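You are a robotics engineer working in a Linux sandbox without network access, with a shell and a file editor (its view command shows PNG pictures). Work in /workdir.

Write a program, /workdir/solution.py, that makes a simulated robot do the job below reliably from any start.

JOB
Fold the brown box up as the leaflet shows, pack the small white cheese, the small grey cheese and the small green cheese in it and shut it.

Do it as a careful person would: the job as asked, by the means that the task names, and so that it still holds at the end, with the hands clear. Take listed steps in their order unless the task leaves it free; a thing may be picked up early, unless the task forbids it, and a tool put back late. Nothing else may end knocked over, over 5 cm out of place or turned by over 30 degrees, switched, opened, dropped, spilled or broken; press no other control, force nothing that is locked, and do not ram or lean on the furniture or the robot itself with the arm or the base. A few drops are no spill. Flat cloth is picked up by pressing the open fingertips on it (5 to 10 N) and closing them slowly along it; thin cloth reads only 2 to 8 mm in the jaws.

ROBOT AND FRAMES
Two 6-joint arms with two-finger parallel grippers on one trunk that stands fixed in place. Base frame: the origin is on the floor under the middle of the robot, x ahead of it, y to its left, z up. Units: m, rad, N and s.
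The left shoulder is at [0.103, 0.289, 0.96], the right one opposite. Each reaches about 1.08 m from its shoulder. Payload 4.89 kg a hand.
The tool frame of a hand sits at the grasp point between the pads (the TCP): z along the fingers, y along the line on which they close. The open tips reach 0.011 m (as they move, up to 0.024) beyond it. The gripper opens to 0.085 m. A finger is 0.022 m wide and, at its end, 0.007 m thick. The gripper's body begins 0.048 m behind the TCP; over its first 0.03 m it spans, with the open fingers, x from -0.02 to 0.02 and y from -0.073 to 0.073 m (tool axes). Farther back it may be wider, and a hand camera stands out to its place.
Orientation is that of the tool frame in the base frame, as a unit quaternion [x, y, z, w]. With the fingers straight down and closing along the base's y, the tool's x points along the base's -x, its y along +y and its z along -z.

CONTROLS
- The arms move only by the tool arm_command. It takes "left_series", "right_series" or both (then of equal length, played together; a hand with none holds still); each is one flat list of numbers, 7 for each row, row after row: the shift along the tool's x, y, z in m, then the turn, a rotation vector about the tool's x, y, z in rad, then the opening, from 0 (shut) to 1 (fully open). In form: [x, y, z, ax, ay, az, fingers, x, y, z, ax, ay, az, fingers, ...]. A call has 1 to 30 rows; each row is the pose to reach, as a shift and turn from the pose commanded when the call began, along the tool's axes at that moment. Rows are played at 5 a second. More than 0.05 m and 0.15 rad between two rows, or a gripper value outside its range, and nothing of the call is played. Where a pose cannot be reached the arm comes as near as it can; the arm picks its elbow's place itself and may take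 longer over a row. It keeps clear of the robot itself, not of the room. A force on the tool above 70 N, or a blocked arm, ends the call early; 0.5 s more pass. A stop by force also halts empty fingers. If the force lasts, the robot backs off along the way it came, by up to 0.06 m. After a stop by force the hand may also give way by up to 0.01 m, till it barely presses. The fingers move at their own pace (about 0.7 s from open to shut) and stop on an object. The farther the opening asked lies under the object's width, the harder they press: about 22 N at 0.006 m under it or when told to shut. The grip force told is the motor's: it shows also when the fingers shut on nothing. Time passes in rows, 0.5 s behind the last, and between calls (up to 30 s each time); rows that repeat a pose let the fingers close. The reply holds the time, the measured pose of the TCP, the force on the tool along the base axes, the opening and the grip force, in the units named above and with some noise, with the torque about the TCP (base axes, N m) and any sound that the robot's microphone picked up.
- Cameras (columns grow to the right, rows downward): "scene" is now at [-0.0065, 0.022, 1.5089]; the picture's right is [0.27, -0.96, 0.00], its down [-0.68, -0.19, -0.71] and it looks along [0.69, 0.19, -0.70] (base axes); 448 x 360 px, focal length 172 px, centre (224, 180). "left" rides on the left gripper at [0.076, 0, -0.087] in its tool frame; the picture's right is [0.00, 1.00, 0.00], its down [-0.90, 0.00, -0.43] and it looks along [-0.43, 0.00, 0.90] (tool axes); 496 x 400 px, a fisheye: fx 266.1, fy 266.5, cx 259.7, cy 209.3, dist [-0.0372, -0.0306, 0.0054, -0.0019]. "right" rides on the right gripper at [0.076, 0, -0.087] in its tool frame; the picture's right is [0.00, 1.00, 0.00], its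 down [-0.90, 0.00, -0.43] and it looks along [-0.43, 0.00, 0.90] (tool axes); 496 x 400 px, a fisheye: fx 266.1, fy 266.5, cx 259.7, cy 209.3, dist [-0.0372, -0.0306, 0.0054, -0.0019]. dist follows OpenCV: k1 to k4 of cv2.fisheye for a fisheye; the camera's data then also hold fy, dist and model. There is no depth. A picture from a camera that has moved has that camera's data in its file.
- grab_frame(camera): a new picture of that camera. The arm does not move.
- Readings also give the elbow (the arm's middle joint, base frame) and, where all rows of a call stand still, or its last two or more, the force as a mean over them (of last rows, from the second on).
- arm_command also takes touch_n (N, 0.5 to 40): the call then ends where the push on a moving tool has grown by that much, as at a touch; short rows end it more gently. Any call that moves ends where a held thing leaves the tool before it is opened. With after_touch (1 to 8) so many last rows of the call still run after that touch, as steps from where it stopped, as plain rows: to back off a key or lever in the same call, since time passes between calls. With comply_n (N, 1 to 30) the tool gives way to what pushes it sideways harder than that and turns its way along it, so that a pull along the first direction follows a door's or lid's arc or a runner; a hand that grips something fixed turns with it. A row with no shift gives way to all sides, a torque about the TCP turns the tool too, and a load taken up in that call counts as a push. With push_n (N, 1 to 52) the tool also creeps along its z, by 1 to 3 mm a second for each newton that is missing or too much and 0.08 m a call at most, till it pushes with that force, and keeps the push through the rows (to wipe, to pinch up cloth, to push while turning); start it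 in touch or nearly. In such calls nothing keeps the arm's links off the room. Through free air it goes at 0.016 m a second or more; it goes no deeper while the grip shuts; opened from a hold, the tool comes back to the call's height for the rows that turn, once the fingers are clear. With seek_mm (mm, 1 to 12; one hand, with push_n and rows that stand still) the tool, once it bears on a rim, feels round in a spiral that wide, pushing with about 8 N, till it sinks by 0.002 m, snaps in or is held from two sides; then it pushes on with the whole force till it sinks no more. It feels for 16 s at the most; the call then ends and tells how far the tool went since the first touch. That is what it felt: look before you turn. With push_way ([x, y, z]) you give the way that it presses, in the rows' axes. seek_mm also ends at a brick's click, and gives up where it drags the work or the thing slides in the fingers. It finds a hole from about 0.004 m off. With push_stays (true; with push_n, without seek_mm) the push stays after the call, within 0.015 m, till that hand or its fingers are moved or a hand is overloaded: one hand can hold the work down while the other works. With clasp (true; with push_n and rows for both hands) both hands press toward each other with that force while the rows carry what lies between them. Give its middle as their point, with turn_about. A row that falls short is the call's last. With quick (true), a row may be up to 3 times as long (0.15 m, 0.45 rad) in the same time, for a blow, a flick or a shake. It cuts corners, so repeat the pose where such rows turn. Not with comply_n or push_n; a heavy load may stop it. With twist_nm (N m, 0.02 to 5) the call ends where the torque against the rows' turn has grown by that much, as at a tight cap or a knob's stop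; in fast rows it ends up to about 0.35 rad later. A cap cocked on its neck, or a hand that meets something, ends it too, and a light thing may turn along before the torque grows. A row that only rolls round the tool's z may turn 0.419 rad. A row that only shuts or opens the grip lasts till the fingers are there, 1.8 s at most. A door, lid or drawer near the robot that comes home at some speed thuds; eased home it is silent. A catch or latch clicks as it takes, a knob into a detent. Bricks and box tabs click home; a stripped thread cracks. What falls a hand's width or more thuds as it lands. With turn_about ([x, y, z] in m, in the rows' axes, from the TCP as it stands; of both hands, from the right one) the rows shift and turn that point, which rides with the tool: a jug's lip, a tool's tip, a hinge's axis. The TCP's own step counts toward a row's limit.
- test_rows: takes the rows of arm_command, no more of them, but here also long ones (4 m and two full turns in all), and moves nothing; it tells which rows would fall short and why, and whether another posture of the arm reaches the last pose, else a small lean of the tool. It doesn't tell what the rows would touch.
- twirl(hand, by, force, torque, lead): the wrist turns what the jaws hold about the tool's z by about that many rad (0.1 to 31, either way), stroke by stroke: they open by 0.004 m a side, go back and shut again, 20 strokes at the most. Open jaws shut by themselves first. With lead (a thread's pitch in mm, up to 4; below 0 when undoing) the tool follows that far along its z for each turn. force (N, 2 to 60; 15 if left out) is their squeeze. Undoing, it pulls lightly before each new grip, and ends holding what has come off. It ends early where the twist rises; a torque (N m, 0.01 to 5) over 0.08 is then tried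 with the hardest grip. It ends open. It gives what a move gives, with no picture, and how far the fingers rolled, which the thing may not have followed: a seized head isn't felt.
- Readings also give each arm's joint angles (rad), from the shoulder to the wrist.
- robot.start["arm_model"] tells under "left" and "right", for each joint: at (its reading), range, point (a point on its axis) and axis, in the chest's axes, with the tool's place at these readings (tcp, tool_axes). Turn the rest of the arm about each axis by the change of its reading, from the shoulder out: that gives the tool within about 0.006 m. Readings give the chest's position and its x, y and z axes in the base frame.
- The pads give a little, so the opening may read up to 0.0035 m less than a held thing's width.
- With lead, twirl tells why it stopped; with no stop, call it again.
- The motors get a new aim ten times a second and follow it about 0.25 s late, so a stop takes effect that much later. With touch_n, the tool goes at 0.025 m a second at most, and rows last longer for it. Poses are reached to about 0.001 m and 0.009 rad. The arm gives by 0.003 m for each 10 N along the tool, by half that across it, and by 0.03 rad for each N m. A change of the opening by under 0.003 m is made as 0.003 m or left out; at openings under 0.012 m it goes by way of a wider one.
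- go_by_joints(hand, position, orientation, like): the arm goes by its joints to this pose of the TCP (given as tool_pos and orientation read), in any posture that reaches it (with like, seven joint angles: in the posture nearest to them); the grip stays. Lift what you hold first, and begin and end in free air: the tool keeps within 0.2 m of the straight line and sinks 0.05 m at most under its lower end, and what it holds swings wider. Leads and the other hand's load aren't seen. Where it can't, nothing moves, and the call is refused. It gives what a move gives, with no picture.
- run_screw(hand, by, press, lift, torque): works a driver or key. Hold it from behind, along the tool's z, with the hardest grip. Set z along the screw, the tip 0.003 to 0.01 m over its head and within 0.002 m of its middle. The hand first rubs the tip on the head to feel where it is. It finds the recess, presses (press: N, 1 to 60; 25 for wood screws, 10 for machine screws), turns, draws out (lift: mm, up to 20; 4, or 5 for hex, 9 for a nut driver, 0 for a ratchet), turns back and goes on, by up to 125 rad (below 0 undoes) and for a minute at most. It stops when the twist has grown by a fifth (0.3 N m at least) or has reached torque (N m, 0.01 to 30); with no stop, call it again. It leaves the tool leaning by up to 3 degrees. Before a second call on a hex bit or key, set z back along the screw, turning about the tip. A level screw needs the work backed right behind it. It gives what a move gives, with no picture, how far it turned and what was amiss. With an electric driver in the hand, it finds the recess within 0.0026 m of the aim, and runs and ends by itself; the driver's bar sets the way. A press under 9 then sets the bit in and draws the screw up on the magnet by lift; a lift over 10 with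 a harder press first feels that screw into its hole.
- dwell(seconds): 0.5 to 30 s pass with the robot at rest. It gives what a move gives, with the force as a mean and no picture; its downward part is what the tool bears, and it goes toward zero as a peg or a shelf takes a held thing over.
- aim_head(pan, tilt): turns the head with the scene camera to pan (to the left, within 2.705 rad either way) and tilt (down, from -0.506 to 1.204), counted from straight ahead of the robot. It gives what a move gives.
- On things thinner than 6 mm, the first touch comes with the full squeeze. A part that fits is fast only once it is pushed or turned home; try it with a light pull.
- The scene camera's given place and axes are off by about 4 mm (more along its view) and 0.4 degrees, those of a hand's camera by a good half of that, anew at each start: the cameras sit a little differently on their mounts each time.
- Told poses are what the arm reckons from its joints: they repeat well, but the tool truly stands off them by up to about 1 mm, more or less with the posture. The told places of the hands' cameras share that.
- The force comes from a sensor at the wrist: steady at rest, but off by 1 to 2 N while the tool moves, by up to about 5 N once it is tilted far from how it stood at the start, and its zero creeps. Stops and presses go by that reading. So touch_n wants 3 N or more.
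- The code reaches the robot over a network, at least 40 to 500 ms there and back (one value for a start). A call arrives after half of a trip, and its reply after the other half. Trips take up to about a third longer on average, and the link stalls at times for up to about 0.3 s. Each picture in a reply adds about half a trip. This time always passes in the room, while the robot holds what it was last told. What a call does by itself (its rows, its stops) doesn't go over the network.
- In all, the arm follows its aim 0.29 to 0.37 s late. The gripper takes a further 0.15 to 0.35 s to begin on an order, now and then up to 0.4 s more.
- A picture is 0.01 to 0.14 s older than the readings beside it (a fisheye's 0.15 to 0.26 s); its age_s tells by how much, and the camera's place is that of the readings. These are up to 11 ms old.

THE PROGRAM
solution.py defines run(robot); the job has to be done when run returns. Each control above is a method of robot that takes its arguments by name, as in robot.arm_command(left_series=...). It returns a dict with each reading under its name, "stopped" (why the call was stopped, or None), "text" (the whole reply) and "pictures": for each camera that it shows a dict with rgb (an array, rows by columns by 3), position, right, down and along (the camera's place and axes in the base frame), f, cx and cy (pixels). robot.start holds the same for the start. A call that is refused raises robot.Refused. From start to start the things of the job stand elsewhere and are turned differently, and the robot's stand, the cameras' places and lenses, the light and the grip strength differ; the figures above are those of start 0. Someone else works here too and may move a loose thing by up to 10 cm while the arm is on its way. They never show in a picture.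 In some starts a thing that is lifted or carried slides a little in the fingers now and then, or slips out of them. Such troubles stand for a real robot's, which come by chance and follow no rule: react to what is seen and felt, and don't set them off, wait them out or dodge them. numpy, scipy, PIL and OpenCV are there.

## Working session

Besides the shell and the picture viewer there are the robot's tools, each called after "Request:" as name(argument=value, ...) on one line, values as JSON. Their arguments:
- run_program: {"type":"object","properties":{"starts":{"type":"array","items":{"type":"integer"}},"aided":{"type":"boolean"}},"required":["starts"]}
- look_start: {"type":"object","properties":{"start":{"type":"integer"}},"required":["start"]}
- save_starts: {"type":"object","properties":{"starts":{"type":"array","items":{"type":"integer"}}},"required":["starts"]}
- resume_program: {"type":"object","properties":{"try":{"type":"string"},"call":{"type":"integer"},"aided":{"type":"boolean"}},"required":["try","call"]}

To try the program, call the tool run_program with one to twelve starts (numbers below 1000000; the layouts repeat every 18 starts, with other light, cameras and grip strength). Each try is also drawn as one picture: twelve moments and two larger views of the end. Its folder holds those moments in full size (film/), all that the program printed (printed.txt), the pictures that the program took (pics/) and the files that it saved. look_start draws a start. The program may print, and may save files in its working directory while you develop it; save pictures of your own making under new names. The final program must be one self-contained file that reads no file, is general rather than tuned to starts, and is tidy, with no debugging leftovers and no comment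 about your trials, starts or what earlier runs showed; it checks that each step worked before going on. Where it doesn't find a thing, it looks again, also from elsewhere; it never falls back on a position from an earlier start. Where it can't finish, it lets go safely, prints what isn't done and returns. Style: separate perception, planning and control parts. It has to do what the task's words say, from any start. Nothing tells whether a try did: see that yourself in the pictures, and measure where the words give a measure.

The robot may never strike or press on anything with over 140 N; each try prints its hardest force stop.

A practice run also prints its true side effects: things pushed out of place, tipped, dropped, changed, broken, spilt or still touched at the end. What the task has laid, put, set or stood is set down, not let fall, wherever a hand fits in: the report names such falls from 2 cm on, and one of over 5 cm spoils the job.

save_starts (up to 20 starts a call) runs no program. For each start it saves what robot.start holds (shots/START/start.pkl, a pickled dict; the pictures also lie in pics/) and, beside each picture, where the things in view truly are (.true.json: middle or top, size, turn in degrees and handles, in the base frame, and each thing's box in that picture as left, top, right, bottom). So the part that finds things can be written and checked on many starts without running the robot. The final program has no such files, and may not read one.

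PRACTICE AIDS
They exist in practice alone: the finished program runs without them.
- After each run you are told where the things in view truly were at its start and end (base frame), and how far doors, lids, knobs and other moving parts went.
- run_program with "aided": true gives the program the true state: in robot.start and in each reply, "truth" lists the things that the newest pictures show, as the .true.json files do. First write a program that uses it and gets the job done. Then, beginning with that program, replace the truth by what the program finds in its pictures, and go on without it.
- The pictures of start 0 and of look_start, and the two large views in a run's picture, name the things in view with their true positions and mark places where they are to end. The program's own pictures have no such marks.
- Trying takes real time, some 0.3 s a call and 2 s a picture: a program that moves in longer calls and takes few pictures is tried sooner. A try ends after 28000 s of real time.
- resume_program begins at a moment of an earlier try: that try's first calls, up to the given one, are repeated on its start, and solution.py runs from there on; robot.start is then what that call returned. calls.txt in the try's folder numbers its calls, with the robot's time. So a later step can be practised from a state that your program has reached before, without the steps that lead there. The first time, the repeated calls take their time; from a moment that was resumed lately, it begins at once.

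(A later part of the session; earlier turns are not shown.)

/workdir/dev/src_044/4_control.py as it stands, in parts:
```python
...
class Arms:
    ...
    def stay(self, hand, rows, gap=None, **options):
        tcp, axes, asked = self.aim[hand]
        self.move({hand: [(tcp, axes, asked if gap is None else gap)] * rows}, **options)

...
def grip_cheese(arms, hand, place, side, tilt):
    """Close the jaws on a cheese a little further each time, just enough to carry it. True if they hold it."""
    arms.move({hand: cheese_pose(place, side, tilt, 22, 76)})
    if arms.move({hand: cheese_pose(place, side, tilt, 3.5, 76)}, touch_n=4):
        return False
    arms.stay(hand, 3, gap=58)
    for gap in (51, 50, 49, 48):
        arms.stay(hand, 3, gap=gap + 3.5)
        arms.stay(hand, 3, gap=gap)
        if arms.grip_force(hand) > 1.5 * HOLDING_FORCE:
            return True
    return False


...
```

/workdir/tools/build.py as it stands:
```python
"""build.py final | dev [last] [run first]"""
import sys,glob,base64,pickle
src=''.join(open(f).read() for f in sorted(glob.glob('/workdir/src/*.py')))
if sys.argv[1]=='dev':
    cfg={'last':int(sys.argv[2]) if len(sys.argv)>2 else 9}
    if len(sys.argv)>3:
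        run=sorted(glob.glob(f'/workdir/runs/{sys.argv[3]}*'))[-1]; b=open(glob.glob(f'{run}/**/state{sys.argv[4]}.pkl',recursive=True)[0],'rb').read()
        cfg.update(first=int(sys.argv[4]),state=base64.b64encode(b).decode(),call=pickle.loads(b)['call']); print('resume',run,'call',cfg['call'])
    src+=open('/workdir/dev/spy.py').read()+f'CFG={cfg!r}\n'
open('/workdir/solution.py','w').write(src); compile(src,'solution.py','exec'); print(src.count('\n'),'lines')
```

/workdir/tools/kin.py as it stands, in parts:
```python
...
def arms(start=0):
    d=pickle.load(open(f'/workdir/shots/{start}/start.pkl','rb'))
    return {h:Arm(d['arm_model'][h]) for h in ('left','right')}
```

```bash
cd /workdir && grep -B6 -A14 '/10.5' runs/043_start21/log.txt | cut -c1-100; grep -B4 -A2 '/8.1' runs/043_start24/log.txt | cut -c1-100
```

```text
#35 56.4 pick_cheese:1188 |L(-63.8 -227.7 100.0) F(1 1 0) g85/0.2 |  B(0.8 -0.6) -0.3
  CHEESE white (0.728 0.250) true [0.73, 0.249, 0.749] err (-1.5 0.6)
#37 58.5 grip_cheese:1054 |L(-64.9 -228.2 30.8) F(1 -0 1) g76/0.0 |  B(0.8 -0.6) -0.3
#38 60.1 grip_cheese:1055 touch_n=4 |L(-64.4 -228.5 12.0) F(1 0 1) g76/0.0 |  B(0.8 -0.6) -0.3
#39 62.1 grip_cheese:1057 |L(-65.2 -228.0 7.0) F(2 0 1) g58/0.1 |  B(0.8 -0.6) -0.3
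#40 63.5 grip_cheese:1059 |L(-65.4 -227.9 6.2) F(1 0 1) g54/0.1 |  B(0.8 -0.6) -0.3
#41 65.5 grip_cheese:1060 |L(-65.4 -227.9 6.0) F(2 0 1) g52/10.5 |  B(0.8 -0.6) -0.3
    >> stopped in row 3 (left hand): the held thing left the tool; the commanded pose is now the mea
#42 66.5 grip_cheese:1060 |L(-65.4 -227.9 6.0) F(1 0 1) g52/3.6 |  B(0.8 -0.6) -0.3
#43 67.7 carry_cheese:1079 |L(-68.4 -268.8 29.5) F(2 0 0) g52/3.3 |  B(0.8 -0.6) -0.3
#44 68.7 carry_cheese:1082 |L(-68.5 -268.8 24.3) F(1 -0 1) g52/3.1 |  B(0.8 -0.6) -0.3
#45 70.5 set_down:800 touch_n=3 |L(-68.9 -268.7 5.8) F(1 0 2) g52/3.6 |  B(0.8 -0.6) -0.3
#46 72.3 carry_cheese:1084 |L(-68.5 -268.9 8.2) F(1 0 1) g63/0.1 |  B(0.8 -0.6) -0.3
#47 73.5 carry_cheese:1085 |L(-68.2 -268.9 87.3) F(2 0 0) g63/0.1 |  B(0.8 -0.6) -0.3
#48 76.5 locate_box:1176 |L(19.0 -120.7 216.5) F(1 -0 0) g85/0.1 |R(20.7 199.5 215.9) F(-0 1 1) g85/
  FIT False before B(0.8 -0.6) -0.3 after B(0.9 -0.6) -0.3 
#51 80.8 slide_blank:833 |L(-0.1 -206.9 9.4) F(1 1 1) g85/0.1 |R(-0.2 342.6 8.7) F(0 0 1) g85/0.0 | 
#52 82.3 slide_blank:837 touch_n=3 |L(-0.4 -208.1 1.0) F(1 0 2) g85/0.8 |  B(1.1 -0.5) -0.3
#53 83.7 slide_blank:837 touch_n=3 |R(0.3 343.6 0.5) F(2 -1 1) g85/0.5 |  B(1.1 -0.5) -0.3
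#54 85.2 slide_blank:840 |L(-0.2 -198.9 0.7) F(1 -8 4) g85/0.6 |R(-0.1 335.1 0.4) F(-0 8 2) g85/0.4 
#55 89.2 slide_blank:844 |L(-42.7 -77.5 1.0) F(-0 -10 3) g86/1.7 |R(107.5 434.6 0.7) F(2 8 1) g85/0.
--
#143 262.1 roll_inner_wall:945 |L(40.2 -66.4 61.3) F(1 -1 3) g38/0.6 | Rs=80 Ls=79 Rfe=89 Lfe=89 Rbe
#144 265.7 roll_inner_wall:946 |L(38.4 -67.6 45.2) F(2 -1 4) g26/0.8 | Rs=83 Ls=83 Rfe=91 Lfe=91 Rbe
    >> stopped in row 9 (left hand): the held thing left the tool; the commanded pose is now the mea
#145 266.7 roll_inner_wall:946 |L(38.2 -68.6 41.7) F(-2 4 18) g26/2.7 | Rs=84 Ls=84 Rfe=90 Lfe=90 Rb
#146 268.9 roll_inner_wall:949 |L(38.6 -69.7 35.4) F(1 1 16) g22/5.0 | Rs=85 Ls=85 Rfe=90 Lfe=90 Rbe
#147 271.2 roll_inner_wall:949 |L(38.8 -72.6 28.7) F(1 4 10) g16/4.5 | Rs=87 Ls=87 Rfe=90 Lfe=90 Rbe
#148 272.8 roll_inner_wall:949 |L(39.1 -75.7 25.1) F(-1 6 6) g11/10.5 | Rs=87 Ls=87 Rfe=90 Lfe=90 Rb
#149 274.1 roll_front:980 |R(1.9 42.0 74.7) F(1 -0 1) g0/25.2 | Rs=88 Ls=88 Rfe=90 Lfe=90 Rbe=-12 Lb
#150 276.1 press_wall_top:957 |R(-41.8 -77.8 62.6) F(0 -1 -0) g0/25.4 | Rs=88 Ls=88 Rfe=90 Lfe=90 Rb
#151 277.6 press_wall_top:959 touch_n=5 |R(-41.6 -76.7 55.5) F(1 -1 2) g0/24.8 | Rs=88 Ls=88 Rfe=90 
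#152 279.5 press_wall_top:962 push_n=25 |R(-41.5 -76.5 53.9) F(-3 1 24) g0/27.4 | Rs=88 Ls=88 Rfe=90
#153 281.5 press_wall_top:962 push_n=40 |R(-41.5 -75.8 51.6) F(-4 2 39) g0/27.9 | Rs=89 Ls=89 Rfe=90
    >> heard: click, click
#154 283.5 press_wall_top:963 |L(39.7 -76.9 25.5) F(1 1 1) g30/0.1 | Rs=89 Ls=89 Rfe=90 Lfe=90 Rbe=-
#155 285.9 press_wall_top:964 push_n=50 |R(-41.2 -77.2 50.8) F(-3 1 49) g0/27.9 | Rs=90 Ls=90 Rfe=90
#156 286.9 press_wall_top:965 |R(-35.5 -76.9 68.2) F(1 -1 0) g0/25.9 | Rs=90 Ls=90 Rfe=90 Lfe=90 Rbe
#157 288.5 press_wall_top:966 |R(-42.4 60.4 110.9) F(2 -0 -0) g0/25.4 | Rs=90 Ls=90 Rfe=90 Lfe=90 Rb
#158 289.9 roll_front:982 |L(39.6 -76.9 109.9) F(1 1 0) g30/0.1 | Rs=90 Ls=90 Rfe=90 Lfe=90 Rbe=-12 
#159 295.0 locate_box:1176 |L(19.6 -120.3 215.1) F(1 1 1) g85/0.1 |R(20.1 199.8 216.0) F(0 0 1) g85/
  FIT False before B(2.6 1.6) -0.3 after B(-2.2 -0.2) -1.1 
  SEEN {'front wall': 90, 'wall top': 80, 'inner wall': 100, 'near side': 88, 'far side': 88, 'near 
#39 66.7 grip_cheese:1057 |L(-301.0 -180.9 10.3) F(0 -1 2) g58/0.0 |  B(0.4 -1.3) 0.0
#40 68.1 grip_cheese:1059 |L(-301.5 -180.8 9.6) F(0 -1 2) g54/0.1 |  B(0.4 -1.3) 0.0
#41 69.4 grip_cheese:1060 |L(-301.7 -180.8 9.3) F(0 -1 2) g52/1.8 |  B(0.4 -1.3) 0.0
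#42 70.7 grip_cheese:1059 |L(-301.7 -180.8 9.3) F(0 -1 2) g52/2.2 |  B(0.4 -1.3) 0.0
#43 72.3 grip_cheese:1060 |L(-301.7 -180.8 9.3) F(0 -0 2) g52/8.1 |  B(0.4 -1.3) 0.0
#44 74.2 carry_cheese:1079 |L(-165.8 -319.6 34.4) F(-0 -1 1) g52/7.9 |  B(0.4 -1.2) 0.0
#45 75.1 carry_cheese:1082 |L(-165.9 -319.9 28.6) F(0 -1 1) g52/7.6 |  B(0.4 -1.2) 0.0
```

```bash
cd /workdir && python3 - <<'E'
p='/workdir/src/4_control.py'; s=open(p).read()
old="""    arms.stay(hand, 3, gap=58)
    for gap in (51, 50, 49, 48):
        arms.stay(hand, 3, gap=gap + 3.5)
"""
new="""    for gap in (51, 50, 49, 48):
        arms.stay(hand, 3, gap=57)
"""
assert old in s; s=s.replace(old,new)
old='''    """Close the jaws on a cheese a little further each time, just enough to carry it. True if they hold it."""
'''
new='''    """Close the jaws on a cheese a little further each time, just enough to carry it. True if they hold it.

    The jaws cannot make small steps, so they open again before each one.
    """
'''
assert old in s; open(p,'w').write(s.replace(old,new))
E
grep -A16 'slipped' runs/045_start41/log.txt | grep -E 'CHEESE|!!|FIT' | cut -c1-120; grep -B22 'slipped' runs/045_start41/log.txt | grep -E 'CHEESE'| tail -1;  grep -A16 'slipped' runs/043_start19/log.txt | grep -E 'CHEESE|!!|FIT' | cut -c1-120; grep -B22 'slipped' runs/043_start19/log.txt | grep -E 'CHEESE'| tail -1; grep -h -c thud runs/045_start41/log.txt runs/043_start19/log.txt; grep -l slipped runs/*/printed.txt runs/*/log.txt
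```

```text
!! Setback: the cheese slipped out of the jaws.
  FIT False before B(1.6 -0.2) -0.4 after B(1.6 -0.2) -0.6 
  CHEESE grey None true [0.721, 0.059, 0.749] err -
  CHEESE grey (0.720 0.060) true [0.721, 0.059, 0.749] err (-0.9 1.3)
  CHEESE grey (0.720 0.060) true [0.721, 0.059, 0.749] err (-0.6 1.1)
  CHEESE grey (0.732 0.170) true [0.732, 0.169, 0.749] err (-0.5 1.0)
!! Setback: the cheese slipped out of the jaws.
  FIT False before B(-1.0 -0.1) 0.5 after B(-0.7 -0.2) 0.3 
  CHEESE grey None true [0.827, 0.171, 0.749] err -
  CHEESE grey (0.827 0.171) true [0.827, 0.171, 0.749] err (0.0 -0.2)
  CHEESE grey (0.826 0.171) true [0.827, 0.171, 0.749] err (-0.6 0.2)
  CHEESE grey (0.921 0.362) true [0.921, 0.363, 0.749] err (0.1 -0.7)
0
0
runs/036_start0/printed.txt
runs/036_start11/printed.txt
runs/036_start8/printed.txt
runs/037_start8/printed.txt
runs/038_start9/printed.txt
runs/040_start18/printed.txt
runs/043_start19/printed.txt
runs/044_start36/printed.txt
runs/045_start41/printed.txt
runs/036_start0/log.txt
runs/036_start11/log.txt
runs/036_start8/log.txt
runs/037_start8/log.txt
runs/038_start9/log.txt
runs/040_start18/log.txt
runs/043_start19/log.txt
runs/045_start41/log.txt
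```

```bash
cd /workdir
python3 tools/build.py final && grep -c -i -E 'spy|pickle|open\(|truth' solution.py
```

```text
1355 lines
0
```

Request:
run_program(starts=[46,47,48,49,50,51,52,53,59,62])

```text
start 46: the program ran to its end; ended at 589 s after 272 calls; force stops 0; side effects: none; picture: runs/046_start46/film.png
truly, at the start (base frame, m): brown box middle [0.737, -0.012, 0.741], turned -151.0 degrees; small white cheese middle [0.908, 0.174, 0.749], turned 20.0 degrees; brown box inside top [0.738, -0.013, 0.743], turned -151.0 degrees; small grey cheese middle [0.743, 0.311, 0.749], turned -140.0 degrees; small green cheese middle [0.8, 0.211, 0.749], turned -61.0 degrees; brown box right side middle [0.639, -0.065, 0.741], turned to 0.0 degrees (shut 90.0, open 0.0); brown box right back ear middle [0.69, -0.158, 0.741], turned to 0.0 degrees (shut 90.0, open 0.0); brown box right front ear middle [0.588, 0.03, 0.741], turned to -0.0 degrees (shut 90.0, open 0.0); brown box right lid wing middle [0.749, -0.245, 0.741], turned to 0.0 degrees (shut 90.0, open 0.0); brown box back wall middle [0.788, -0.105, 0.741], turned to -0.0 degrees (shut 90.0, open 0.0); brown box inner wall middle [0.66, 0.13, 0.741], turned to 0.0 degrees (shut 90.0, open 0.0); brown box lid middle [0.836, -0.194, 0.741], turned to 0.0 degrees (shut 90.0, open 0.0); brown box front wall middle [0.686, 0.082, 0.741], turned to -0.0 degrees (shut 90.0, open 0.0); brown box wall top middle [0.673, 0.106, 0.741], turned to -0.0 degrees (shut 90.0, open 0.0); brown box left front ear middle [0.783, 0.136, 0.741], turned to -0.0 degrees (shut 90.0, open 0.0)
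truly, at the end (base frame, m): brown box middle [0.738, -0.09, 0.741], turned 179.0 degrees; brown box wall top middle [0.738, -0.012, 0.791], turned to 88.0 degrees (shut 90.0, open 0.0); brown box lid flap middle [0.738, -0.02, 0.771], turned to 87.2 degrees (shut 90.0, open 0.0); brown box front wall middle [0.739, -0.009, 0.766], turned to 89.4 degrees (shut 90.0, open 0.0); brown box inner wall middle [0.738, -0.016, 0.767], turned to 91.1 degrees (shut 90.0, open 0.0); brown box right front ear middle [0.681, -0.011, 0.766], turned to 89.6 degrees (shut 90.0, open 0.0); brown box lid middle [0.738, -0.098, 0.791], turned to 92.4 degrees (shut 90.0, open 0.0); brown box back wall middle [0.737, -0.173, 0.766], turned to 87.4 degrees (shut 90.0, open 0.0); brown box right lid wing middle [0.655, -0.094, 0.772], turned to 87.8 degrees (shut 90.0, open 0.0); brown box right side middle [0.651, -0.09, 0.766], turned to 89.3 degrees (shut 90.0, open 0.0); brown box left side middle [0.825, -0.091, 0.766], turned to 89.2 degrees (shut 90.0, open 0.0); box leaflet middle [1.061, -0.102, 0.873], turned -83.0 degrees
truly, parts that move: brown box right side turns from 90 (shut) to 0 (open) degrees: 0 at the start, 0 to 146.7 on the way, 89.3 at the end; brown box right back ear turns from 90 (shut) to 0 (open) degrees: 0 at the start, -27.9 to 163.9 on the way, 89.4 at the end; brown box right front ear turns from 90 (shut) to 0 (open) degrees: -0 at the start, -27.9 to 146.7 on the way, 89.6 at the end; brown box right lid wing turns from 90 (shut) to 0 (open) degrees: 0 at the start, 0 to 151.4 on the way, 87.8 at the end; brown box back wall turns from 90 (shut) to 0 (open) degrees: -0 at the start, -1.3 to 90.6 on the way, 87.4 at the end; brown box inner wall turns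 from 90 (shut) to 0 (open) degrees: 0 at the start, 0 to 128.5 on the way, 91.1 at the end; brown box lid turns from 90 (shut) to 0 (open) degrees: 0 at the start, -0.4 to 92.4 on the way, 92.4 at the end; brown box front wall turns from 90 (shut) to 0 (open) degrees: -0 at the start, -0.2 to 90.5 on the way, 89.4 at the end
The box is folded, packed and shut.

start 47: the program ran to its end; ended at 653 s after 296 calls; force stops 0; side effects: none; picture: runs/046_start47/film.png
truly, at the start (base frame, m): brown box middle [0.754, -0.111, 0.741], turned 156.0 degrees; small white cheese middle [0.822, 0.148, 0.749], turned -12.0 degrees; brown box inside top [0.754, -0.112, 0.743], turned 156.0 degrees; small grey cheese middle [0.969, -0.112, 0.749], turned 138.0 degrees; small green cheese middle [1.026, -0.016, 0.749], turned -131.0 degrees; brown box right lid wing middle [0.577, -0.262, 0.741], turned to 0.0 degrees (shut 90.0, open 0.0); brown box right back ear middle [0.61, -0.162, 0.741], turned to 0.0 degrees (shut 90.0, open 0.0); brown box lid middle [0.67, -0.3, 0.741], turned to -0.0 degrees (shut 90.0, open 0.0); brown box back wall middle [0.711, -0.208, 0.741], turned to -0.0 degrees (shut 90.0, open 0.0); brown box lid flap middle [0.631, -0.388, 0.741], turned to 0.0 degrees (shut 90.0, open 0.0); brown box right side middle [0.653, -0.066, 0.741], turned to 0.0 degrees (shut 90.0, open 0.0); brown box left lid wing middle [0.761, -0.344, 0.741], turned to 0.0 degrees (shut 90.0, open 0.0); brown box right front ear middle [0.697, 0.032, 0.741], turned to -0.0 degrees (shut 90.0, open 0.0); brown box left back ear middle [0.813, -0.253, 0.741], turned to 0.0 degrees (shut 90.0, open 0.0); brown box inner wall middle [0.82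, 0.037, 0.741], turned to 0.0 degrees (shut 90.0, open 0.0); brown box left side middle [0.856, -0.156, 0.741], turned to 0.0 degrees (shut 90.0, open 0.0)
truly, at the end (base frame, m): brown box middle [0.736, -0.096, 0.741], turned 180.0 degrees; brown box inside top [0.736, -0.098, 0.743], turned 180.0 degrees; brown box wall top middle [0.736, -0.018, 0.791], turned to 88.0 degrees (shut 90.0, open 0.0); brown box front wall middle [0.736, -0.014, 0.766], turned to 89.4 degrees (shut 90.0, open 0.0); brown box lid flap middle [0.736, -0.026, 0.769], turned to 86.0 degrees (shut 90.0, open 0.0); brown box inner wall middle [0.736, -0.021, 0.767], turned to 91.6 degrees (shut 90.0, open 0.0); brown box right front ear middle [0.679, -0.018, 0.766], turned to 89.6 degrees (shut 90.0, open 0.0); brown box lid middle [0.736, -0.103, 0.79], turned to 93.3 degrees (shut 90.0, open 0.0); brown box back wall middle [0.736, -0.179, 0.766], turned to 87.4 degrees (shut 90.0, open 0.0); brown box right back ear middle [0.677, -0.175, 0.766], turned to 89.4 degrees (shut 90.0, open 0.0); brown box right lid wing middle [0.654, -0.1, 0.771], turned to 87.8 degrees (shut 90.0, open 0.0); brown box right side middle [0.65, -0.096, 0.766], turned to 89.3 degrees (shut 90.0, open 0.0); brown box left side middle [0.823, -0.096, 0.766], turned to 89.3 degrees (shut 90.0, open 0.0); box leaflet middle [1.087, -0.402, 0.873], turned -88.0 degrees
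truly, parts that move: brown box right lid wing turns from 90 (shut) to 0 (open) degrees: 0 at the start, 0 to 151.6 on the way, 87.8 at the end; brown box right back ear turns from 90 (shut) to 0 (open) degrees: 0 at the start, -29.6 to 162.4 on the way, 89.4 at the end; brown box lid turns from 90 (shut) to 0 (open) degrees: -0 at the start, -0.4 to 93.3 on the way, 93.3 at the end; brown box back wall turns from 90 (shut) to 0 (open) degrees: -0 at the start, -1.3 to 90.6 on the way, 87.4 at the end; brown box lid flap turns from 90 (shut) to 0 (open) degrees: 0 at the start, 0 to 97.8 on the way, 86 at the end; brown box right side turns from 90 (shut) to 0 (open) degrees: 0 at the start, 0 to 147.3 on the way, 89.3 at the end; brown box left lid wing turns from 90 (shut) to 0 (open) degrees: 0 at the start, 0 to 151 on the way, 87.8 at the end; brown box right front ear turns from 90 (shut) to 0 (open) degrees: -0 at the start, -29.7 to 149.9 on the way, 89.6 at the end
The box is folded, packed and shut.

start 48: the program ran to its end; ended at 544 s after 284 calls; force stops 0; side effects: none; picture: runs/046_start48/film.png
truly, at the start (base frame, m): brown box middle [0.759, -0.224, 0.741], turned -153.0 degrees; small white cheese middle [0.862, 0.153, 0.749], turned -6.0 degrees; brown box inside top [0.76, -0.225, 0.743], turned -153.0 degrees; small grey cheese middle [0.715, 0.098, 0.749], turned 90.0 degrees; small green cheese middle [0.944, 0.041, 0.749], turned -74.0 degrees; brown box right back ear middle [0.709, -0.368, 0.741], turned to 0.0 degrees (shut 90.0, open 0.0); brown box right lid wing middle [0.766, -0.457, 0.741], turned to 0.0 degrees (shut 90.0, open 0.0); brown box right side middle [0.66, -0.275, 0.741], turned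 to 0.0 degrees (shut 90.0, open 0.0); brown box back wall middle [0.808, -0.318, 0.741], turned to -0.0 degrees (shut 90.0, open 0.0); brown box lid middle [0.854, -0.408, 0.741], turned to 0.0 degrees (shut 90.0, open 0.0); brown box right front ear middle [0.611, -0.179, 0.741], turned to -0.0 degrees (shut 90.0, open 0.0); brown box lid flap middle [0.898, -0.493, 0.741], turned to 0.0 degrees (shut 90.0, open 0.0); brown box front wall middle [0.71, -0.129, 0.741], turned to -0.0 degrees (shut 90.0, open 0.0); brown box left back ear middle [0.906, -0.266, 0.741], turned to 0.0 degrees (shut 90.0, open 0.0); brown box left lid wing middle [0.945, -0.364, 0.741], turned to 0.0 degrees (shut 90.0, open 0.0); brown box wall top middle [0.697, -0.104, 0.741], turned to -0.0 degrees (shut 90.0, open 0.0)
truly, at the end (base frame, m): brown box middle [0.739, -0.09, 0.741], turned 180.0 degrees; brown box inside top [0.739, -0.092, 0.743], turned 180.0 degrees; brown box wall top middle [0.739, -0.012, 0.791], turned to 89.2 degrees (shut 90.0, open 0.0); brown box front wall middle [0.74, -0.008, 0.766], turned to 89.4 degrees (shut 90.0, open 0.0); brown box lid flap middle [0.739, -0.02, 0.769], turned to 86.4 degrees (shut 90.0, open 0.0); brown box inner wall middle [0.739, -0.016, 0.766], turned to 90.0 degrees (shut 90.0, open 0.0); brown box right front ear middle [0.682, -0.011, 0.766], turned to 89.6 degrees (shut 90.0, open 0.0); brown box lid middle [0.739, -0.097, 0.79], turned to 93.2 degrees (shut 90.0, open 0.0); brown box back wall middle [0.738, -0.173, 0.766], turned to 87.4 degrees (shut 90.0, open 0.0); brown box right back ear middle [0.679, -0.168, 0.766], turned to 89.4 degrees (shut 90.0, open 0.0); brown box right lid wing middle [0.656, -0.094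, 0.771], turned to 87.8 degrees (shut 90.0, open 0.0); brown box right side middle [0.652, -0.09, 0.766], turned to 89.4 degrees (shut 90.0, open 0.0); brown box left lid wing middle [0.822, -0.095, 0.771], turned to 87.8 degrees (shut 90.0, open 0.0); brown box left side middle [0.826, -0.091, 0.766], turned to 89.4 degrees (shut 90.0, open 0.0); box leaflet middle [1.106, -0.335, 0.873], turned -89.0 degrees
truly, parts that move: brown box right back ear turns from 90 (shut) to 0 (open) degrees: 0 at the start, -30.7 to 161.7 on the way, 89.4 at the end; brown box right lid wing turns from 90 (shut) to 0 (open) degrees: 0 at the start, 0 to 151.5 on the way, 87.8 at the end; brown box right side turns from 90 (shut) to 0 (open) degrees: 0 at the start, 0 to 147.5 on the way, 89.4 at the end; brown box back wall turns from 90 (shut) to 0 (open) degrees: -0 at the start, -1.3 to 90.6 on the way, 87.4 at the end; brown box lid turns from 90 (shut) to 0 (open) degrees: 0 at the start, -0.4 to 93.2 on the way, 93.2 at the end; brown box right front ear turns from 90 (shut) to 0 (open) degrees: -0 at the start, -30.7 to 147.1 on the way, 89.6 at the end; brown box lid flap turns from 90 (shut) to 0 (open) degrees: 0 at the start, 0 to 102.4 on the way, 86.4 at the end; brown box front wall turns from 90 (shut) to 0 (open) degrees: -0 at the start, -0.1 to 90.6 on the way, 89.4 at the end
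The box is folded, packed and shut.

start 49: the program ran to its end; ended at 631 s after 302 calls; force stops 0; side effects: none; picture: runs/046_start49/film.png
truly, at the start (base frame, m): brown box middle [0.748, -0.277, 0.741], turned 180.0 degrees; small white cheese middle [0.677, -0.023, 0.749], turned -141.0 degrees; brown box inside top [0.748, -0.278, 0.743], turned 180.0 degrees; small grey cheese middle [0.886, -0.037, 0.749], turned 20.0 degrees; small green cheese middle [0.887, 0.104, 0.749], turned 121.0 degrees; brown box right side middle [0.636, -0.277, 0.741], turned to 0.0 degrees (shut 90.0, open 0.0); brown box right front ear middle [0.637, -0.169, 0.741], turned to -0.0 degrees (shut 90.0, open 0.0); brown box right back ear middle [0.637, -0.382, 0.741], turned to 0.0 degrees (shut 90.0, open 0.0); brown box front wall middle [0.748, -0.17, 0.741], turned to -0.0 degrees (shut 90.0, open 0.0); brown box wall top middle [0.748, -0.143, 0.741], turned to -0.0 degrees (shut 90.0, open 0.0); brown box inner wall middle [0.748, -0.115, 0.741], turned to 0.0 degrees (shut 90.0, open 0.0); brown box back wall middle [0.748, -0.383, 0.741], turned to -0.0 degrees (shut 90.0, open 0.0); brown box right lid wing middle [0.646, -0.487, 0.741], turned to 0.0 degrees (shut 90.0, open 0.0); brown box lid middle [0.747, -0.484, 0.741], turned to 0.0 degrees (shut 90.0, open 0.0)
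truly, at the end (base frame, m): brown box middle [0.739, -0.09, 0.741], turned -180.0 degrees; brown box wall top middle [0.738, -0.011, 0.791], turned to 87.9 degrees (shut 90.0, open 0.0); brown box lid flap middle [0.739, -0.02, 0.77], turned to 86.8 degrees (shut 90.0, open 0.0); brown box front wall middle [0.738, -0.008, 0.766], turned to 89.4 degrees (shut 90.0, open 0.0); brown box inner wall middle [0.738, -0.015, 0.767], turned to 91.3 degrees (shut 90.0, open 0.0); brown box right front ear middle [0.681, -0.012, 0.766], turned to 89.6 degrees (shut 90.0, open 0.0); brown box lid middle [0.739, -0.097, 0.79], turned to 92.8 degrees (shut 90.0, open 0.0); brown box back wall middle [0.739, -0.172, 0.766], turned to 87.4 degrees (shut 90.0, open 0.0); brown box right lid wing middle [0.656, -0.094, 0.771], turned to 87.8 degrees (shut 90.0, open 0.0); brown box right side middle [0.652, -0.09, 0.766], turned to 89.3 degrees (shut 90.0, open 0.0); brown box left side middle [0.826, -0.089, 0.766], turned to 89.3 degrees (shut 90.0, open 0.0); box leaflet middle [1.054, -0.275, 0.873], turned -88.0 degrees
truly, parts that move: brown box right side turns from 90 (shut) to 0 (open) degrees: 0 at the start, 0 to 146.6 on the way, 89.3 at the end; brown box right front ear turns from 90 (shut) to 0 (open) degrees: -0 at the start, -27.9 to 148.6 on the way, 89.6 at the end; brown box right back ear turns from 90 (shut) to 0 (open) degrees: 0 at the start, -27.9 to 161.6 on the way, 89.4 at the end; brown box front wall turns from 90 (shut) to 0 (open) degrees: -0 at the start, -0.1 to 90.5 on the way, 89.4 at the end; brown box wall top turns from 90 (shut) to 0 (open) degrees: -0 at the start, -0 to 91.8 on the way, 87.9 at the end; brown box inner wall turns from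 90 (shut) to 0 (open) degrees: 0 at the start, 0 to 123.3 on the way, 91.3 at the end; brown box back wall turns from 90 (shut) to 0 (open) degrees: -0 at the start, -1.2 to 90.6 on the way, 87.4 at the end; brown box right lid wing turns from 90 (shut) to 0 (open) degrees: 0 at the start, 0 to 150.7 on the way, 87.8 at the end
The box is folded, packed and shut.

start 50: the program ran to its end; ended at 470 s after 251 calls; force stops 0; side effects: none; picture: runs/046_start50/film.png
truly, at the start (base frame, m): brown box middle [0.775, -0.041, 0.741], turned -177.0 degrees; small white cheese middle [0.955, 0.268, 0.749], turned -139.0 degrees; brown box inside top [0.775, -0.043, 0.743], turned -177.0 degrees; small grey cheese middle [0.643, 0.237, 0.749], turned -159.0 degrees; small green cheese middle [0.941, 0.164, 0.749], turned 173.0 degrees; brown box right back ear middle [0.669, -0.152, 0.741], turned to 0.0 degrees (shut 90.0, open 0.0); brown box right side middle [0.664, -0.046, 0.741], turned to 0.0 degrees (shut 90.0, open 0.0); brown box right lid wing middle [0.684, -0.256, 0.741], turned to 0.0 degrees (shut 90.0, open 0.0); brown box right front ear middle [0.659, 0.061, 0.741], turned to -0.0 degrees (shut 90.0, open 0.0); brown box inner wall middle [0.768, 0.12, 0.741], turned to 0.0 degrees (shut 90.0, open 0.0); brown box back wall middle [0.78, -0.147, 0.741], turned to -0.0 degrees (shut 90.0, open 0.0); brown box wall top middle [0.769, 0.093, 0.741], turned to -0.0 degrees (shut 90.0, open 0.0); brown box lid middle [0.784, -0.248, 0.741], turned to 0.0 degrees (shut 90.0, open 0.0); brown box front wall middle [0.77, 0.065, 0.741], turned to -0.0 degrees (shut 90.0, open 0.0)
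truly, at the end (base frame, m): brown box middle [0.734, -0.09, 0.741], turned 179.0 degrees; brown box wall top middle [0.736, -0.011, 0.791], turned to 89.4 degrees (shut 90.0, open 0.0); brown box lid flap middle [0.736, -0.019, 0.773], turned to 87.6 degrees (shut 90.0, open 0.0); brown box front wall middle [0.736, -0.008, 0.766], turned to 89.4 degrees (shut 90.0, open 0.0); brown box inner wall middle [0.736, -0.015, 0.766], turned to 89.7 degrees (shut 90.0, open 0.0); brown box right front ear middle [0.678, -0.01, 0.766], turned to 89.6 degrees (shut 90.0, open 0.0); brown box lid middle [0.734, -0.097, 0.792], turned to 91.9 degrees (shut 90.0, open 0.0); brown box back wall middle [0.732, -0.172, 0.766], turned to 87.3 degrees (shut 90.0, open 0.0); brown box right lid wing middle [0.651, -0.091, 0.773], turned to 87.8 degrees (shut 90.0, open 0.0); brown box right side middle [0.647, -0.087, 0.766], turned to 89.4 degrees (shut 90.0, open 0.0); brown box left side middle [0.821, -0.092, 0.766], turned to 89.4 degrees (shut 90.0, open 0.0); box leaflet middle [1.086, -0.142, 0.873], turned -88.0 degrees
truly, parts that move: brown box right back ear turns from 90 (shut) to 0 (open) degrees: 0 at the start, -27.9 to 165.7 on the way, 89.4 at the end; brown box right side turns from 90 (shut) to 0 (open) degrees: 0 at the start, 0 to 146.9 on the way, 89.4 at the end; brown box right lid wing turns from 90 (shut) to 0 (open) degrees: 0 at the start, 0 to 149.4 on the way, 87.8 at the end; brown box right front ear turns from 90 (shut) to 0 (open) degrees: -0 at the start, -27.9 to 149.2 on the way, 89.6 at the end; brown box inner wall turns from 90 (shut) to 0 (open) degrees: 0 at the start, 0 to 127.9 on the way, 89.7 at the end; brown box back wall turns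 from 90 (shut) to 0 (open) degrees: -0 at the start, -1.5 to 90.6 on the way, 87.3 at the end; brown box wall top turns from 90 (shut) to 0 (open) degrees: -0 at the start, -0 to 93.2 on the way, 89.4 at the end; brown box lid turns from 90 (shut) to 0 (open) degrees: 0 at the start, -0.4 to 91.9 on the way, 91.9 at the end
The box is folded, packed and shut.

start 51: the program ran to its end; ended at 514 s after 273 calls; force stops 0; side effects: none; picture: runs/046_start51/film.png
truly, at the start (base frame, m): brown box middle [0.804, -0.12, 0.741], turned -177.0 degrees; small white cheese middle [0.674, 0.124, 0.749], turned 28.0 degrees; brown box inside top [0.804, -0.122, 0.743], turned -177.0 degrees; small grey cheese middle [0.87, 0.156, 0.749], turned -146.0 degrees; small green cheese middle [0.993, 0.048, 0.749], turned 13.0 degrees; brown box right back ear middle [0.698, -0.232, 0.741], turned to 0.0 degrees (shut 90.0, open 0.0); brown box right side middle [0.693, -0.126, 0.741], turned to 0.0 degrees (shut 90.0, open 0.0); brown box right lid wing middle [0.714, -0.336, 0.741], turned to 0.0 degrees (shut 90.0, open 0.0); brown box right front ear middle [0.688, -0.019, 0.741], turned to -0.0 degrees (shut 90.0, open 0.0); brown box back wall middle [0.809, -0.227, 0.741], turned to -0.0 degrees (shut 90.0, open 0.0); brown box lid middle [0.814, -0.327, 0.741], turned to 0.0 degrees (shut 90.0, open 0.0); brown box front wall middle [0.799, -0.014, 0.741], turned to -0.0 degrees (shut 90.0, open 0.0); brown box wall top middle [0.797, 0.014, 0.741], turned to -0.0 degrees (shut 90.0, open 0.0); brown box inner wall middle [0.796, 0.041, 0.741], turned to 0.0 degrees (shut 90.0, open 0.0); brown box lid flap middle [0.819, -0.424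, 0.741], turned to 0.0 degrees (shut 90.0, open 0.0); brown box left back ear middle [0.92, -0.22, 0.741], turned to 0.0 degrees (shut 90.0, open 0.0)
truly, at the end (base frame, m): brown box middle [0.738, -0.095, 0.741], turned 178.0 degrees; brown box inside top [0.737, -0.097, 0.743], turned 178.0 degrees; brown box wall top middle [0.74, -0.016, 0.791], turned to 88.2 degrees (shut 90.0, open 0.0); brown box lid flap middle [0.74, -0.025, 0.769], turned to 86.4 degrees (shut 90.0, open 0.0); brown box front wall middle [0.74, -0.013, 0.766], turned to 89.4 degrees (shut 90.0, open 0.0); brown box inner wall middle [0.74, -0.02, 0.767], turned to 91.1 degrees (shut 90.0, open 0.0); brown box right front ear middle [0.682, -0.015, 0.766], turned to 89.6 degrees (shut 90.0, open 0.0); brown box lid middle [0.737, -0.102, 0.79], turned to 93.1 degrees (shut 90.0, open 0.0); brown box back wall middle [0.735, -0.178, 0.766], turned to 87.4 degrees (shut 90.0, open 0.0); brown box right lid wing middle [0.655, -0.096, 0.771], turned to 87.8 degrees (shut 90.0, open 0.0); brown box right side middle [0.651, -0.092, 0.766], turned to 89.3 degrees (shut 90.0, open 0.0); brown box left side middle [0.824, -0.097, 0.766], turned to 89.3 degrees (shut 90.0, open 0.0); box leaflet middle [1.038, -0.352, 0.873], turned -96.0 degrees
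truly, parts that move: brown box right back ear turns from 90 (shut) to 0 (open) degrees: 0 at the start, -27.9 to 164.1 on the way, 89.4 at the end; brown box right side turns from 90 (shut) to 0 (open) degrees: 0 at the start, 0 to 146.7 on the way, 89.3 at the end; brown box right lid wing turns from 90 (shut) to 0 (open) degrees: 0 at the start, 0 to 148.4 on the way, 87.8 at the end; brown box right front ear turns from 90 (shut) to 0 (open) degrees: -0 at the start, -27.9 to 147.2 on the way, 89.6 at the end; brown box back wall turns from 90 (shut) to 0 (open) degrees: -0 at the start, -1.2 to 90.6 on the way, 87.4 at the end; brown box lid turns from 90 (shut) to 0 (open) degrees: 0 at the start, -0.3 to 93.1 on the way, 93.1 at the end; brown box front wall turns from 90 (shut) to 0 (open) degrees: -0 at the start, -0.2 to 90.5 on the way, 89.4 at the end; brown box wall top turns from 90 (shut) to 0 (open) degrees: -0 at the start, -0 to 92.3 on the way, 88.2 at the end
The box is folded, packed and shut.

start 52: the program ran to its end; ended at 569 s after 277 calls; force stops 0; side effects: none; picture: runs/046_start52/film.png
truly, at the start (base frame, m): brown box middle [0.827, -0.189, 0.741], turned -175.0 degrees; small white cheese middle [0.76, 0.154, 0.749], turned 67.0 degrees; brown box inside top [0.827, -0.191, 0.743], turned -175.0 degrees; small grey cheese middle [0.872, 0.131, 0.749], turned -105.0 degrees; small green cheese middle [0.991, 0.129, 0.749], turned -90.0 degrees; brown box right side middle [0.716, -0.199, 0.741], turned to 0.0 degrees (shut 90.0, open 0.0); brown box right back ear middle [0.726, -0.304, 0.741], turned to 0.0 degrees (shut 90.0, open 0.0); brown box right front ear middle [0.707, -0.092, 0.741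], turned to -0.0 degrees (shut 90.0, open 0.0); brown box right lid wing middle [0.745, -0.408, 0.741], turned to 0.0 degrees (shut 90.0, open 0.0); brown box back wall middle [0.836, -0.295, 0.741], turned to -0.0 degrees (shut 90.0, open 0.0); brown box front wall middle [0.818, -0.083, 0.741], turned to -0.0 degrees (shut 90.0, open 0.0); brown box wall top middle [0.816, -0.056, 0.741], turned to -0.0 degrees (shut 90.0, open 0.0); brown box inner wall middle [0.813, -0.028, 0.741], turned to 0.0 degrees (shut 90.0, open 0.0); brown box lid middle [0.845, -0.396, 0.741], turned to 0.0 degrees (shut 90.0, open 0.0); brown box left side middle [0.938, -0.18, 0.741], turned to 0.0 degrees (shut 90.0, open 0.0); brown box left back ear middle [0.947, -0.285, 0.741], turned to 0.0 degrees (shut 90.0, open 0.0)
truly, at the end (base frame, m): brown box middle [0.737, -0.095, 0.741], turned 179.0 degrees; brown box inside top [0.737, -0.097, 0.743], turned 179.0 degrees; brown box wall top middle [0.737, -0.017, 0.791], turned to 88.7 degrees (shut 90.0, open 0.0); brown box lid flap middle [0.737, -0.025, 0.769], turned to 86.4 degrees (shut 90.0, open 0.0); brown box front wall middle [0.737, -0.013, 0.766], turned to 89.4 degrees (shut 90.0, open 0.0); brown box inner wall middle [0.737, -0.02, 0.767], turned to 90.6 degrees (shut 90.0, open 0.0); brown box right front ear middle [0.68, -0.016, 0.766], turned to 89.6 degrees (shut 90.0, open 0.0); brown box lid middle [0.737, -0.102, 0.79], turned to 93.1 degrees (shut 90.0, open 0.0); brown box back wall middle [0.736, -0.178, 0.766], turned to 87.4 degrees (shut 90.0, open 0.0); brown box right lid wing middle [0.654, -0.098, 0.771], turned to 87.8 degrees (shut 90.0, open 0.0); brown box right side middle [0.65, -0.094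, 0.766], turned to 89.4 degrees (shut 90.0, open 0.0); brown box left side middle [0.823, -0.096, 0.766], turned to 89.4 degrees (shut 90.0, open 0.0); box leaflet middle [1.123, -0.293, 0.873], turned -99.0 degrees
truly, parts that move: brown box right side turns from 90 (shut) to 0 (open) degrees: 0 at the start, 0 to 146.9 on the way, 89.4 at the end; brown box right back ear turns from 90 (shut) to 0 (open) degrees: 0 at the start, -27.9 to 161.4 on the way, 89.4 at the end; brown box right front ear turns from 90 (shut) to 0 (open) degrees: -0 at the start, -28 to 149.2 on the way, 89.6 at the end; brown box right lid wing turns from 90 (shut) to 0 (open) degrees: 0 at the start, 0 to 151.2 on the way, 87.8 at the end; brown box back wall turns from 90 (shut) to 0 (open) degrees: -0 at the start, -1.4 to 90.6 on the way, 87.4 at the end; brown box front wall turns from 90 (shut) to 0 (open) degrees: -0 at the start, -0.2 to 90.5 on the way, 89.4 at the end; brown box wall top turns from 90 (shut) to 0 (open) degrees: -0 at the start, -0 to 93.3 on the way, 88.7 at the end; brown box inner wall turns from 90 (shut) to 0 (open) degrees: 0 at the start, 0 to 128.1 on the way, 90.6 at the end
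The box is folded, packed and shut.

start 53: the program ran to its end; ended at 525 s after 274 calls; force stops 0; side effects: none; picture: runs/046_start53/film.png
truly, at the start (base frame, m): brown box middle [0.743, -0.251, 0.741], turned -158.0 degrees; small white cheese middle [0.713, 0.155, 0.749], turned -177.0 degrees; brown box inside top [0.743, -0.252, 0.743], turned -158.0 degrees; small grey cheese middle [0.759, 0.043, 0.749], turned 146.0 degrees; small green cheese middle [0.614, 0.053, 0.749], turned 106.0 degrees; brown box right side middle [0.64, -0.292, 0.741], turned to 0.0 degrees (shut 90.0, open 0.0); brown box right front ear middle [0.599, -0.193, 0.741], turned to -0.0 degrees (shut 90.0, open 0.0); brown box right back ear middle [0.68, -0.39, 0.741], turned to 0.0 degrees (shut 90.0, open 0.0); brown box front wall middle [0.703, -0.152, 0.741], turned to -0.0 degrees (shut 90.0, open 0.0); brown box wall top middle [0.692, -0.126, 0.741], turned to -0.0 degrees (shut 90.0, open 0.0); brown box inner wall middle [0.682, -0.101, 0.741], turned to 0.0 degrees (shut 90.0, open 0.0); brown box back wall middle [0.783, -0.349, 0.741], turned to -0.0 degrees (shut 90.0, open 0.0); brown box right lid wing middle [0.729, -0.483, 0.741], turned to 0.0 degrees (shut 90.0, open 0.0); brown box lid middle [0.821, -0.442, 0.741], turned to 0.0 degrees (shut 90.0, open 0.0); brown box left side middle [0.846, -0.209, 0.741], turned to 0.0 degrees (shut 90.0, open 0.0); brown box left front ear middle [0.805, -0.109, 0.741], turned to -0.0 degrees (shut 90.0, open 0.0)
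truly, at the end (base frame, m): brown box middle [0.734, -0.097, 0.741], turned 180.0 degrees; brown box inside top [0.734, -0.099, 0.743], turned 180.0 degrees; brown box wall top middle [0.734, -0.019, 0.791], turned to 89.3 degrees (shut 90.0, open 0.0); brown box front wall middle [0.734, -0.015, 0.766], turned to 89.4 degrees (shut 90.0, open 0.0); brown box lid flap middle [0.734, -0.027, 0.768], turned to 85.9 degrees (shut 90.0, open 0.0); brown box inner wall middle [0.734, -0.022, 0.766], turned to 90.2 degrees (shut 90.0, open 0.0); brown box lid middle [0.734, -0.104, 0.789], turned to 93.4 degrees (shut 90.0, open 0.0); brown box back wall middle [0.733, -0.18, 0.766], turned to 87.4 degrees (shut 90.0, open 0.0); brown box right lid wing middle [0.651, -0.101, 0.77], turned to 87.8 degrees (shut 90.0, open 0.0); brown box right side middle [0.647, -0.097, 0.766], turned to 89.5 degrees (shut 90.0, open 0.0); brown box left lid wing middle [0.816, -0.102, 0.77], turned to 87.8 degrees (shut 90.0, open 0.0); brown box left side middle [0.82, -0.098, 0.766], turned to 89.5 degrees (shut 90.0, open 0.0); box leaflet middle [1.135, -0.271, 0.873], turned -88.0 degrees
truly, parts that move: brown box right side turns from 90 (shut) to 0 (open) degrees: 0 at the start, 0 to 147.3 on the way, 89.5 at the end; brown box right front ear turns from 90 (shut) to 0 (open) degrees: -0 at the start, -29.8 to 148.1 on the way, 89.6 at the end; brown box right back ear turns from 90 (shut) to 0 (open) degrees: 0 at the start, -29.7 to 163.9 on the way, 89.4 at the end; brown box front wall turns from 90 (shut) to 0 (open) degrees: -0 at the start, -0.2 to 90.5 on the way, 89.4 at the end; brown box wall top turns from 90 (shut) to 0 (open) degrees: -0 at the start, -0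 to 93.9 on the way, 89.3 at the end; brown box inner wall turns from 90 (shut) to 0 (open) degrees: 0 at the start, 0 to 129.6 on the way, 90.2 at the end; brown box back wall turns from 90 (shut) to 0 (open) degrees: -0 at the start, -1.6 to 90.6 on the way, 87.4 at the end; brown box right lid wing turns from 90 (shut) to 0 (open) degrees: 0 at the start, 0 to 151.5 on the way, 87.8 at the end
The box is folded, packed and shut.

start 59: the program ran to its end; ended at 632 s after 303 calls; force stops 0; side effects: none; picture: runs/046_start59/film.png
truly, at the start (base frame, m): brown box middle [0.78, -0.139, 0.741], turned -172.0 degrees; small white cheese middle [1.054, 0.163, 0.749], turned 167.0 degrees; brown box inside top [0.781, -0.14, 0.743], turned -172.0 degrees; small grey cheese middle [0.736, 0.109, 0.749], turned -17.0 degrees; small green cheese middle [0.943, 0.004, 0.749], turned 6.0 degrees; brown box right back ear middle [0.686, -0.259, 0.741], turned to 0.0 degrees (shut 90.0, open 0.0); brown box right side middle [0.67, -0.155, 0.741], turned to 0.0 degrees (shut 90.0, open 0.0); brown box right front ear middle [0.655, -0.049, 0.741], turned to -0.0 degrees (shut 90.0, open 0.0); brown box inner wall middle [0.757, 0.021, 0.741], turned to 0.0 degrees (shut 90.0, open 0.0); brown box right lid wing middle [0.711, -0.362, 0.741], turned to 0.0 degrees (shut 90.0, open 0.0); brown box wall top middle [0.761, -0.006, 0.741], turned to -0.0 degrees (shut 90.0, open 0.0); brown box back wall middle [0.796, -0.244, 0.741], turned to -0.0 degrees (shut 90.0, open 0.0); brown box front wall middle [0.765, -0.034, 0.741], turned to -0.0 degrees (shut 90.0, open 0.0); brown box lid middle [0.81, -0.344, 0.741], turned to 0.0 degrees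 (shut 90.0, open 0.0)
truly, at the end (base frame, m): brown box middle [0.74, -0.098, 0.741], turned -179.0 degrees; brown box inside top [0.74, -0.1, 0.743], turned -179.0 degrees; brown box wall top middle [0.739, -0.02, 0.791], turned to 88.1 degrees (shut 90.0, open 0.0); brown box front wall middle [0.739, -0.016, 0.766], turned to 89.4 degrees (shut 90.0, open 0.0); brown box inner wall middle [0.739, -0.023, 0.767], turned to 91.7 degrees (shut 90.0, open 0.0); brown box lid flap middle [0.739, -0.028, 0.767], turned to 85.1 degrees (shut 90.0, open 0.0); brown box right front ear middle [0.681, -0.021, 0.766], turned to 89.6 degrees (shut 90.0, open 0.0); brown box lid middle [0.74, -0.105, 0.789], turned to 94.0 degrees (shut 90.0, open 0.0); brown box back wall middle [0.741, -0.181, 0.766], turned to 87.5 degrees (shut 90.0, open 0.0); brown box right lid wing middle [0.657, -0.104, 0.77], turned to 88.4 degrees (shut 90.0, open 0.0); brown box right side middle [0.653, -0.1, 0.766], turned to 89.5 degrees (shut 90.0, open 0.0); brown box left side middle [0.826, -0.097, 0.766], turned to 89.5 degrees (shut 90.0, open 0.0); box leaflet middle [1.095, -0.356, 0.873], turned -98.0 degrees
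truly, parts that move: brown box right back ear turns from 90 (shut) to 0 (open) degrees: 0 at the start, -47.6 to 160.2 on the way, 89.4 at the end; brown box right side turns from 90 (shut) to 0 (open) degrees: 0 at the start, 0 to 151.8 on the way, 89.5 at the end; brown box right front ear turns from 90 (shut) to 0 (open) degrees: -0 at the start, -47.6 to 149.2 on the way, 89.6 at the end; brown box inner wall turns from 90 (shut) to 0 (open) degrees: 0 at the start, 0 to 128 on the way, 91.7 at the end; brown box right lid wing turns from 90 (shut) to 0 (open) degrees: 0 at the start, 0 to 153.4 on the way, 88.4 at the end; brown box wall top turns from 90 (shut) to 0 (open) degrees: -0 at the start, -0 to 91.9 on the way, 88.1 at the end; brown box back wall turns from 90 (shut) to 0 (open) degrees: -0 at the start, -1.3 to 90.6 on the way, 87.5 at the end; brown box front wall turns from 90 (shut) to 0 (open) degrees: -0 at the start, -0.2 to 90.5 on the way, 89.4 at the end
Setback: the jaws missed the green cheese.
The box is folded, packed and shut.

start 62: the program ran to its end; ended at 578 s after 310 calls; force stops 0; side effects: none; picture: runs/046_start62/film.png
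truly, at the start (base frame, m): brown box middle [0.849, -0.238, 0.741], turned 13.0 degrees; small white cheese middle [0.877, 0.202, 0.749], turned -86.0 degrees; brown box inside top [0.849, -0.236, 0.743], turned 13.0 degrees; small grey cheese middle [0.998, 0.025, 0.749], turned 175.0 degrees; small green cheese middle [0.991, 0.115, 0.749], turned -33.0 degrees; brown box left side middle [0.741, -0.263, 0.741], turned to 0.0 degrees (shut 90.0, open 0.0); brown box left back ear middle [0.717, -0.161, 0.741], turned to 0.0 degrees (shut 90.0, open 0.0); brown box left front ear middle [0.766, -0.368, 0.741], turned to -0.0 degrees (shut 90.0, open 0.0); brown box left lid wing middle [0.702, -0.056, 0.741], turned to 0.0 degrees (shut 90.0, open 0.0); brown box back wall middle [0.825, -0.134, 0.741], turned to -0.0 degrees (shut 90.0, open 0.0); brown box front wall middle [0.874, -0.341, 0.741], turned to -0.0 degrees (shut 90.0, open 0.0)
truly, at the end (base frame, m): brown box middle [0.739, 0.048, 0.741], turned 1.0 degrees; brown box inside top [0.739, 0.05, 0.743], turned 1.0 degrees; brown box wall top middle [0.74, -0.03, 0.791], turned to 88.9 degrees (shut 90.0, open 0.0); brown box front wall middle [0.74, -0.034, 0.766], turned to 89.4 degrees (shut 90.0, open 0.0); brown box inner wall middle [0.74, -0.027, 0.766], turned to 90.4 degrees (shut 90.0, open 0.0); brown box lid flap middle [0.74, -0.022, 0.767], turned to 85.6 degrees (shut 90.0, open 0.0); brown box left front ear middle [0.683, -0.031, 0.766], turned to 89.6 degrees (shut 90.0, open 0.0); brown box lid middle [0.739, 0.055, 0.789], turned to 94.0 degrees (shut 90.0, open 0.0); brown box back wall middle [0.738, 0.131, 0.766], turned to 87.5 degrees (shut 90.0, open 0.0); brown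 box left lid wing middle [0.657, 0.051, 0.77], turned to 89.9 degrees (shut 90.0, open 0.0); brown box left side middle [0.652, 0.047, 0.766], turned to 89.5 degrees (shut 90.0, open 0.0); brown box right side middle [0.826, 0.049, 0.766], turned to 89.5 degrees (shut 90.0, open 0.0)
truly, parts that move: brown box left side turns from 90 (shut) to 0 (open) degrees: 0 at the start, 0 to 151 on the way, 89.5 at the end; brown box left back ear turns from 90 (shut) to 0 (open) degrees: 0 at the start, -44.8 to 165.5 on the way, 89.4 at the end; brown box left front ear turns from 90 (shut) to 0 (open) degrees: -0 at the start, -44.8 to 148.7 on the way, 89.6 at the end; brown box left lid wing turns from 90 (shut) to 0 (open) degrees: 0 at the start, 0 to 156.7 on the way, 89.9 at the end; brown box back wall turns from 90 (shut) to 0 (open) degrees: -0 at the start, -1.5 to 90.6 on the way, 87.5 at the end; brown box front wall turns from 90 (shut) to 0 (open) degrees: -0 at the start, -0.2 to 90.5 on the way, 89.4 at the end; brown box lid flap turns from 90 (shut) to 0 (open) degrees: 0 at the start, 0 to 97.1 on the way, 85.6 at the end; brown box lid turns from 90 (shut) to 0 (open) degrees: 0 at the start, -0.5 to 94 on the way, 94 at the end
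Setback: the jaws missed the green cheese.
The box is folded, packed and shut.
```

```bash
cd /workdir && cp solution.py dev/final_046.py && python3 - <<'E'
from PIL import Image, ImageDraw
import glob,os
runs=sorted(glob.glob('runs/046_*'))
m=Image.new('RGB',(5*300,4*240))
for i,r in enumerate(runs):
    ps=sorted(glob.glob(r+'/pics/*_left.png')+glob.glob(r+'/pics/*_right.png'))
    ps=[p for p in ps if not os.path.basename(p).startswith('000')]
    for j,p in enumerate((ps[-3],ps[-2])):
        im=Image.open(p).convert('RGB')
        im=im.crop((30,30,330,270) if 'left' in p else (190,30,490,270))
        ImageDraw.Draw(im).text((3,3),r[-7:]+' '+os.path.basename(p),fill=(255,255,0))
        m.paste(im,(i%5*300,(i//5*2+j)*240))
m.save('view/a.png')
E
```

```text
(no output)
```

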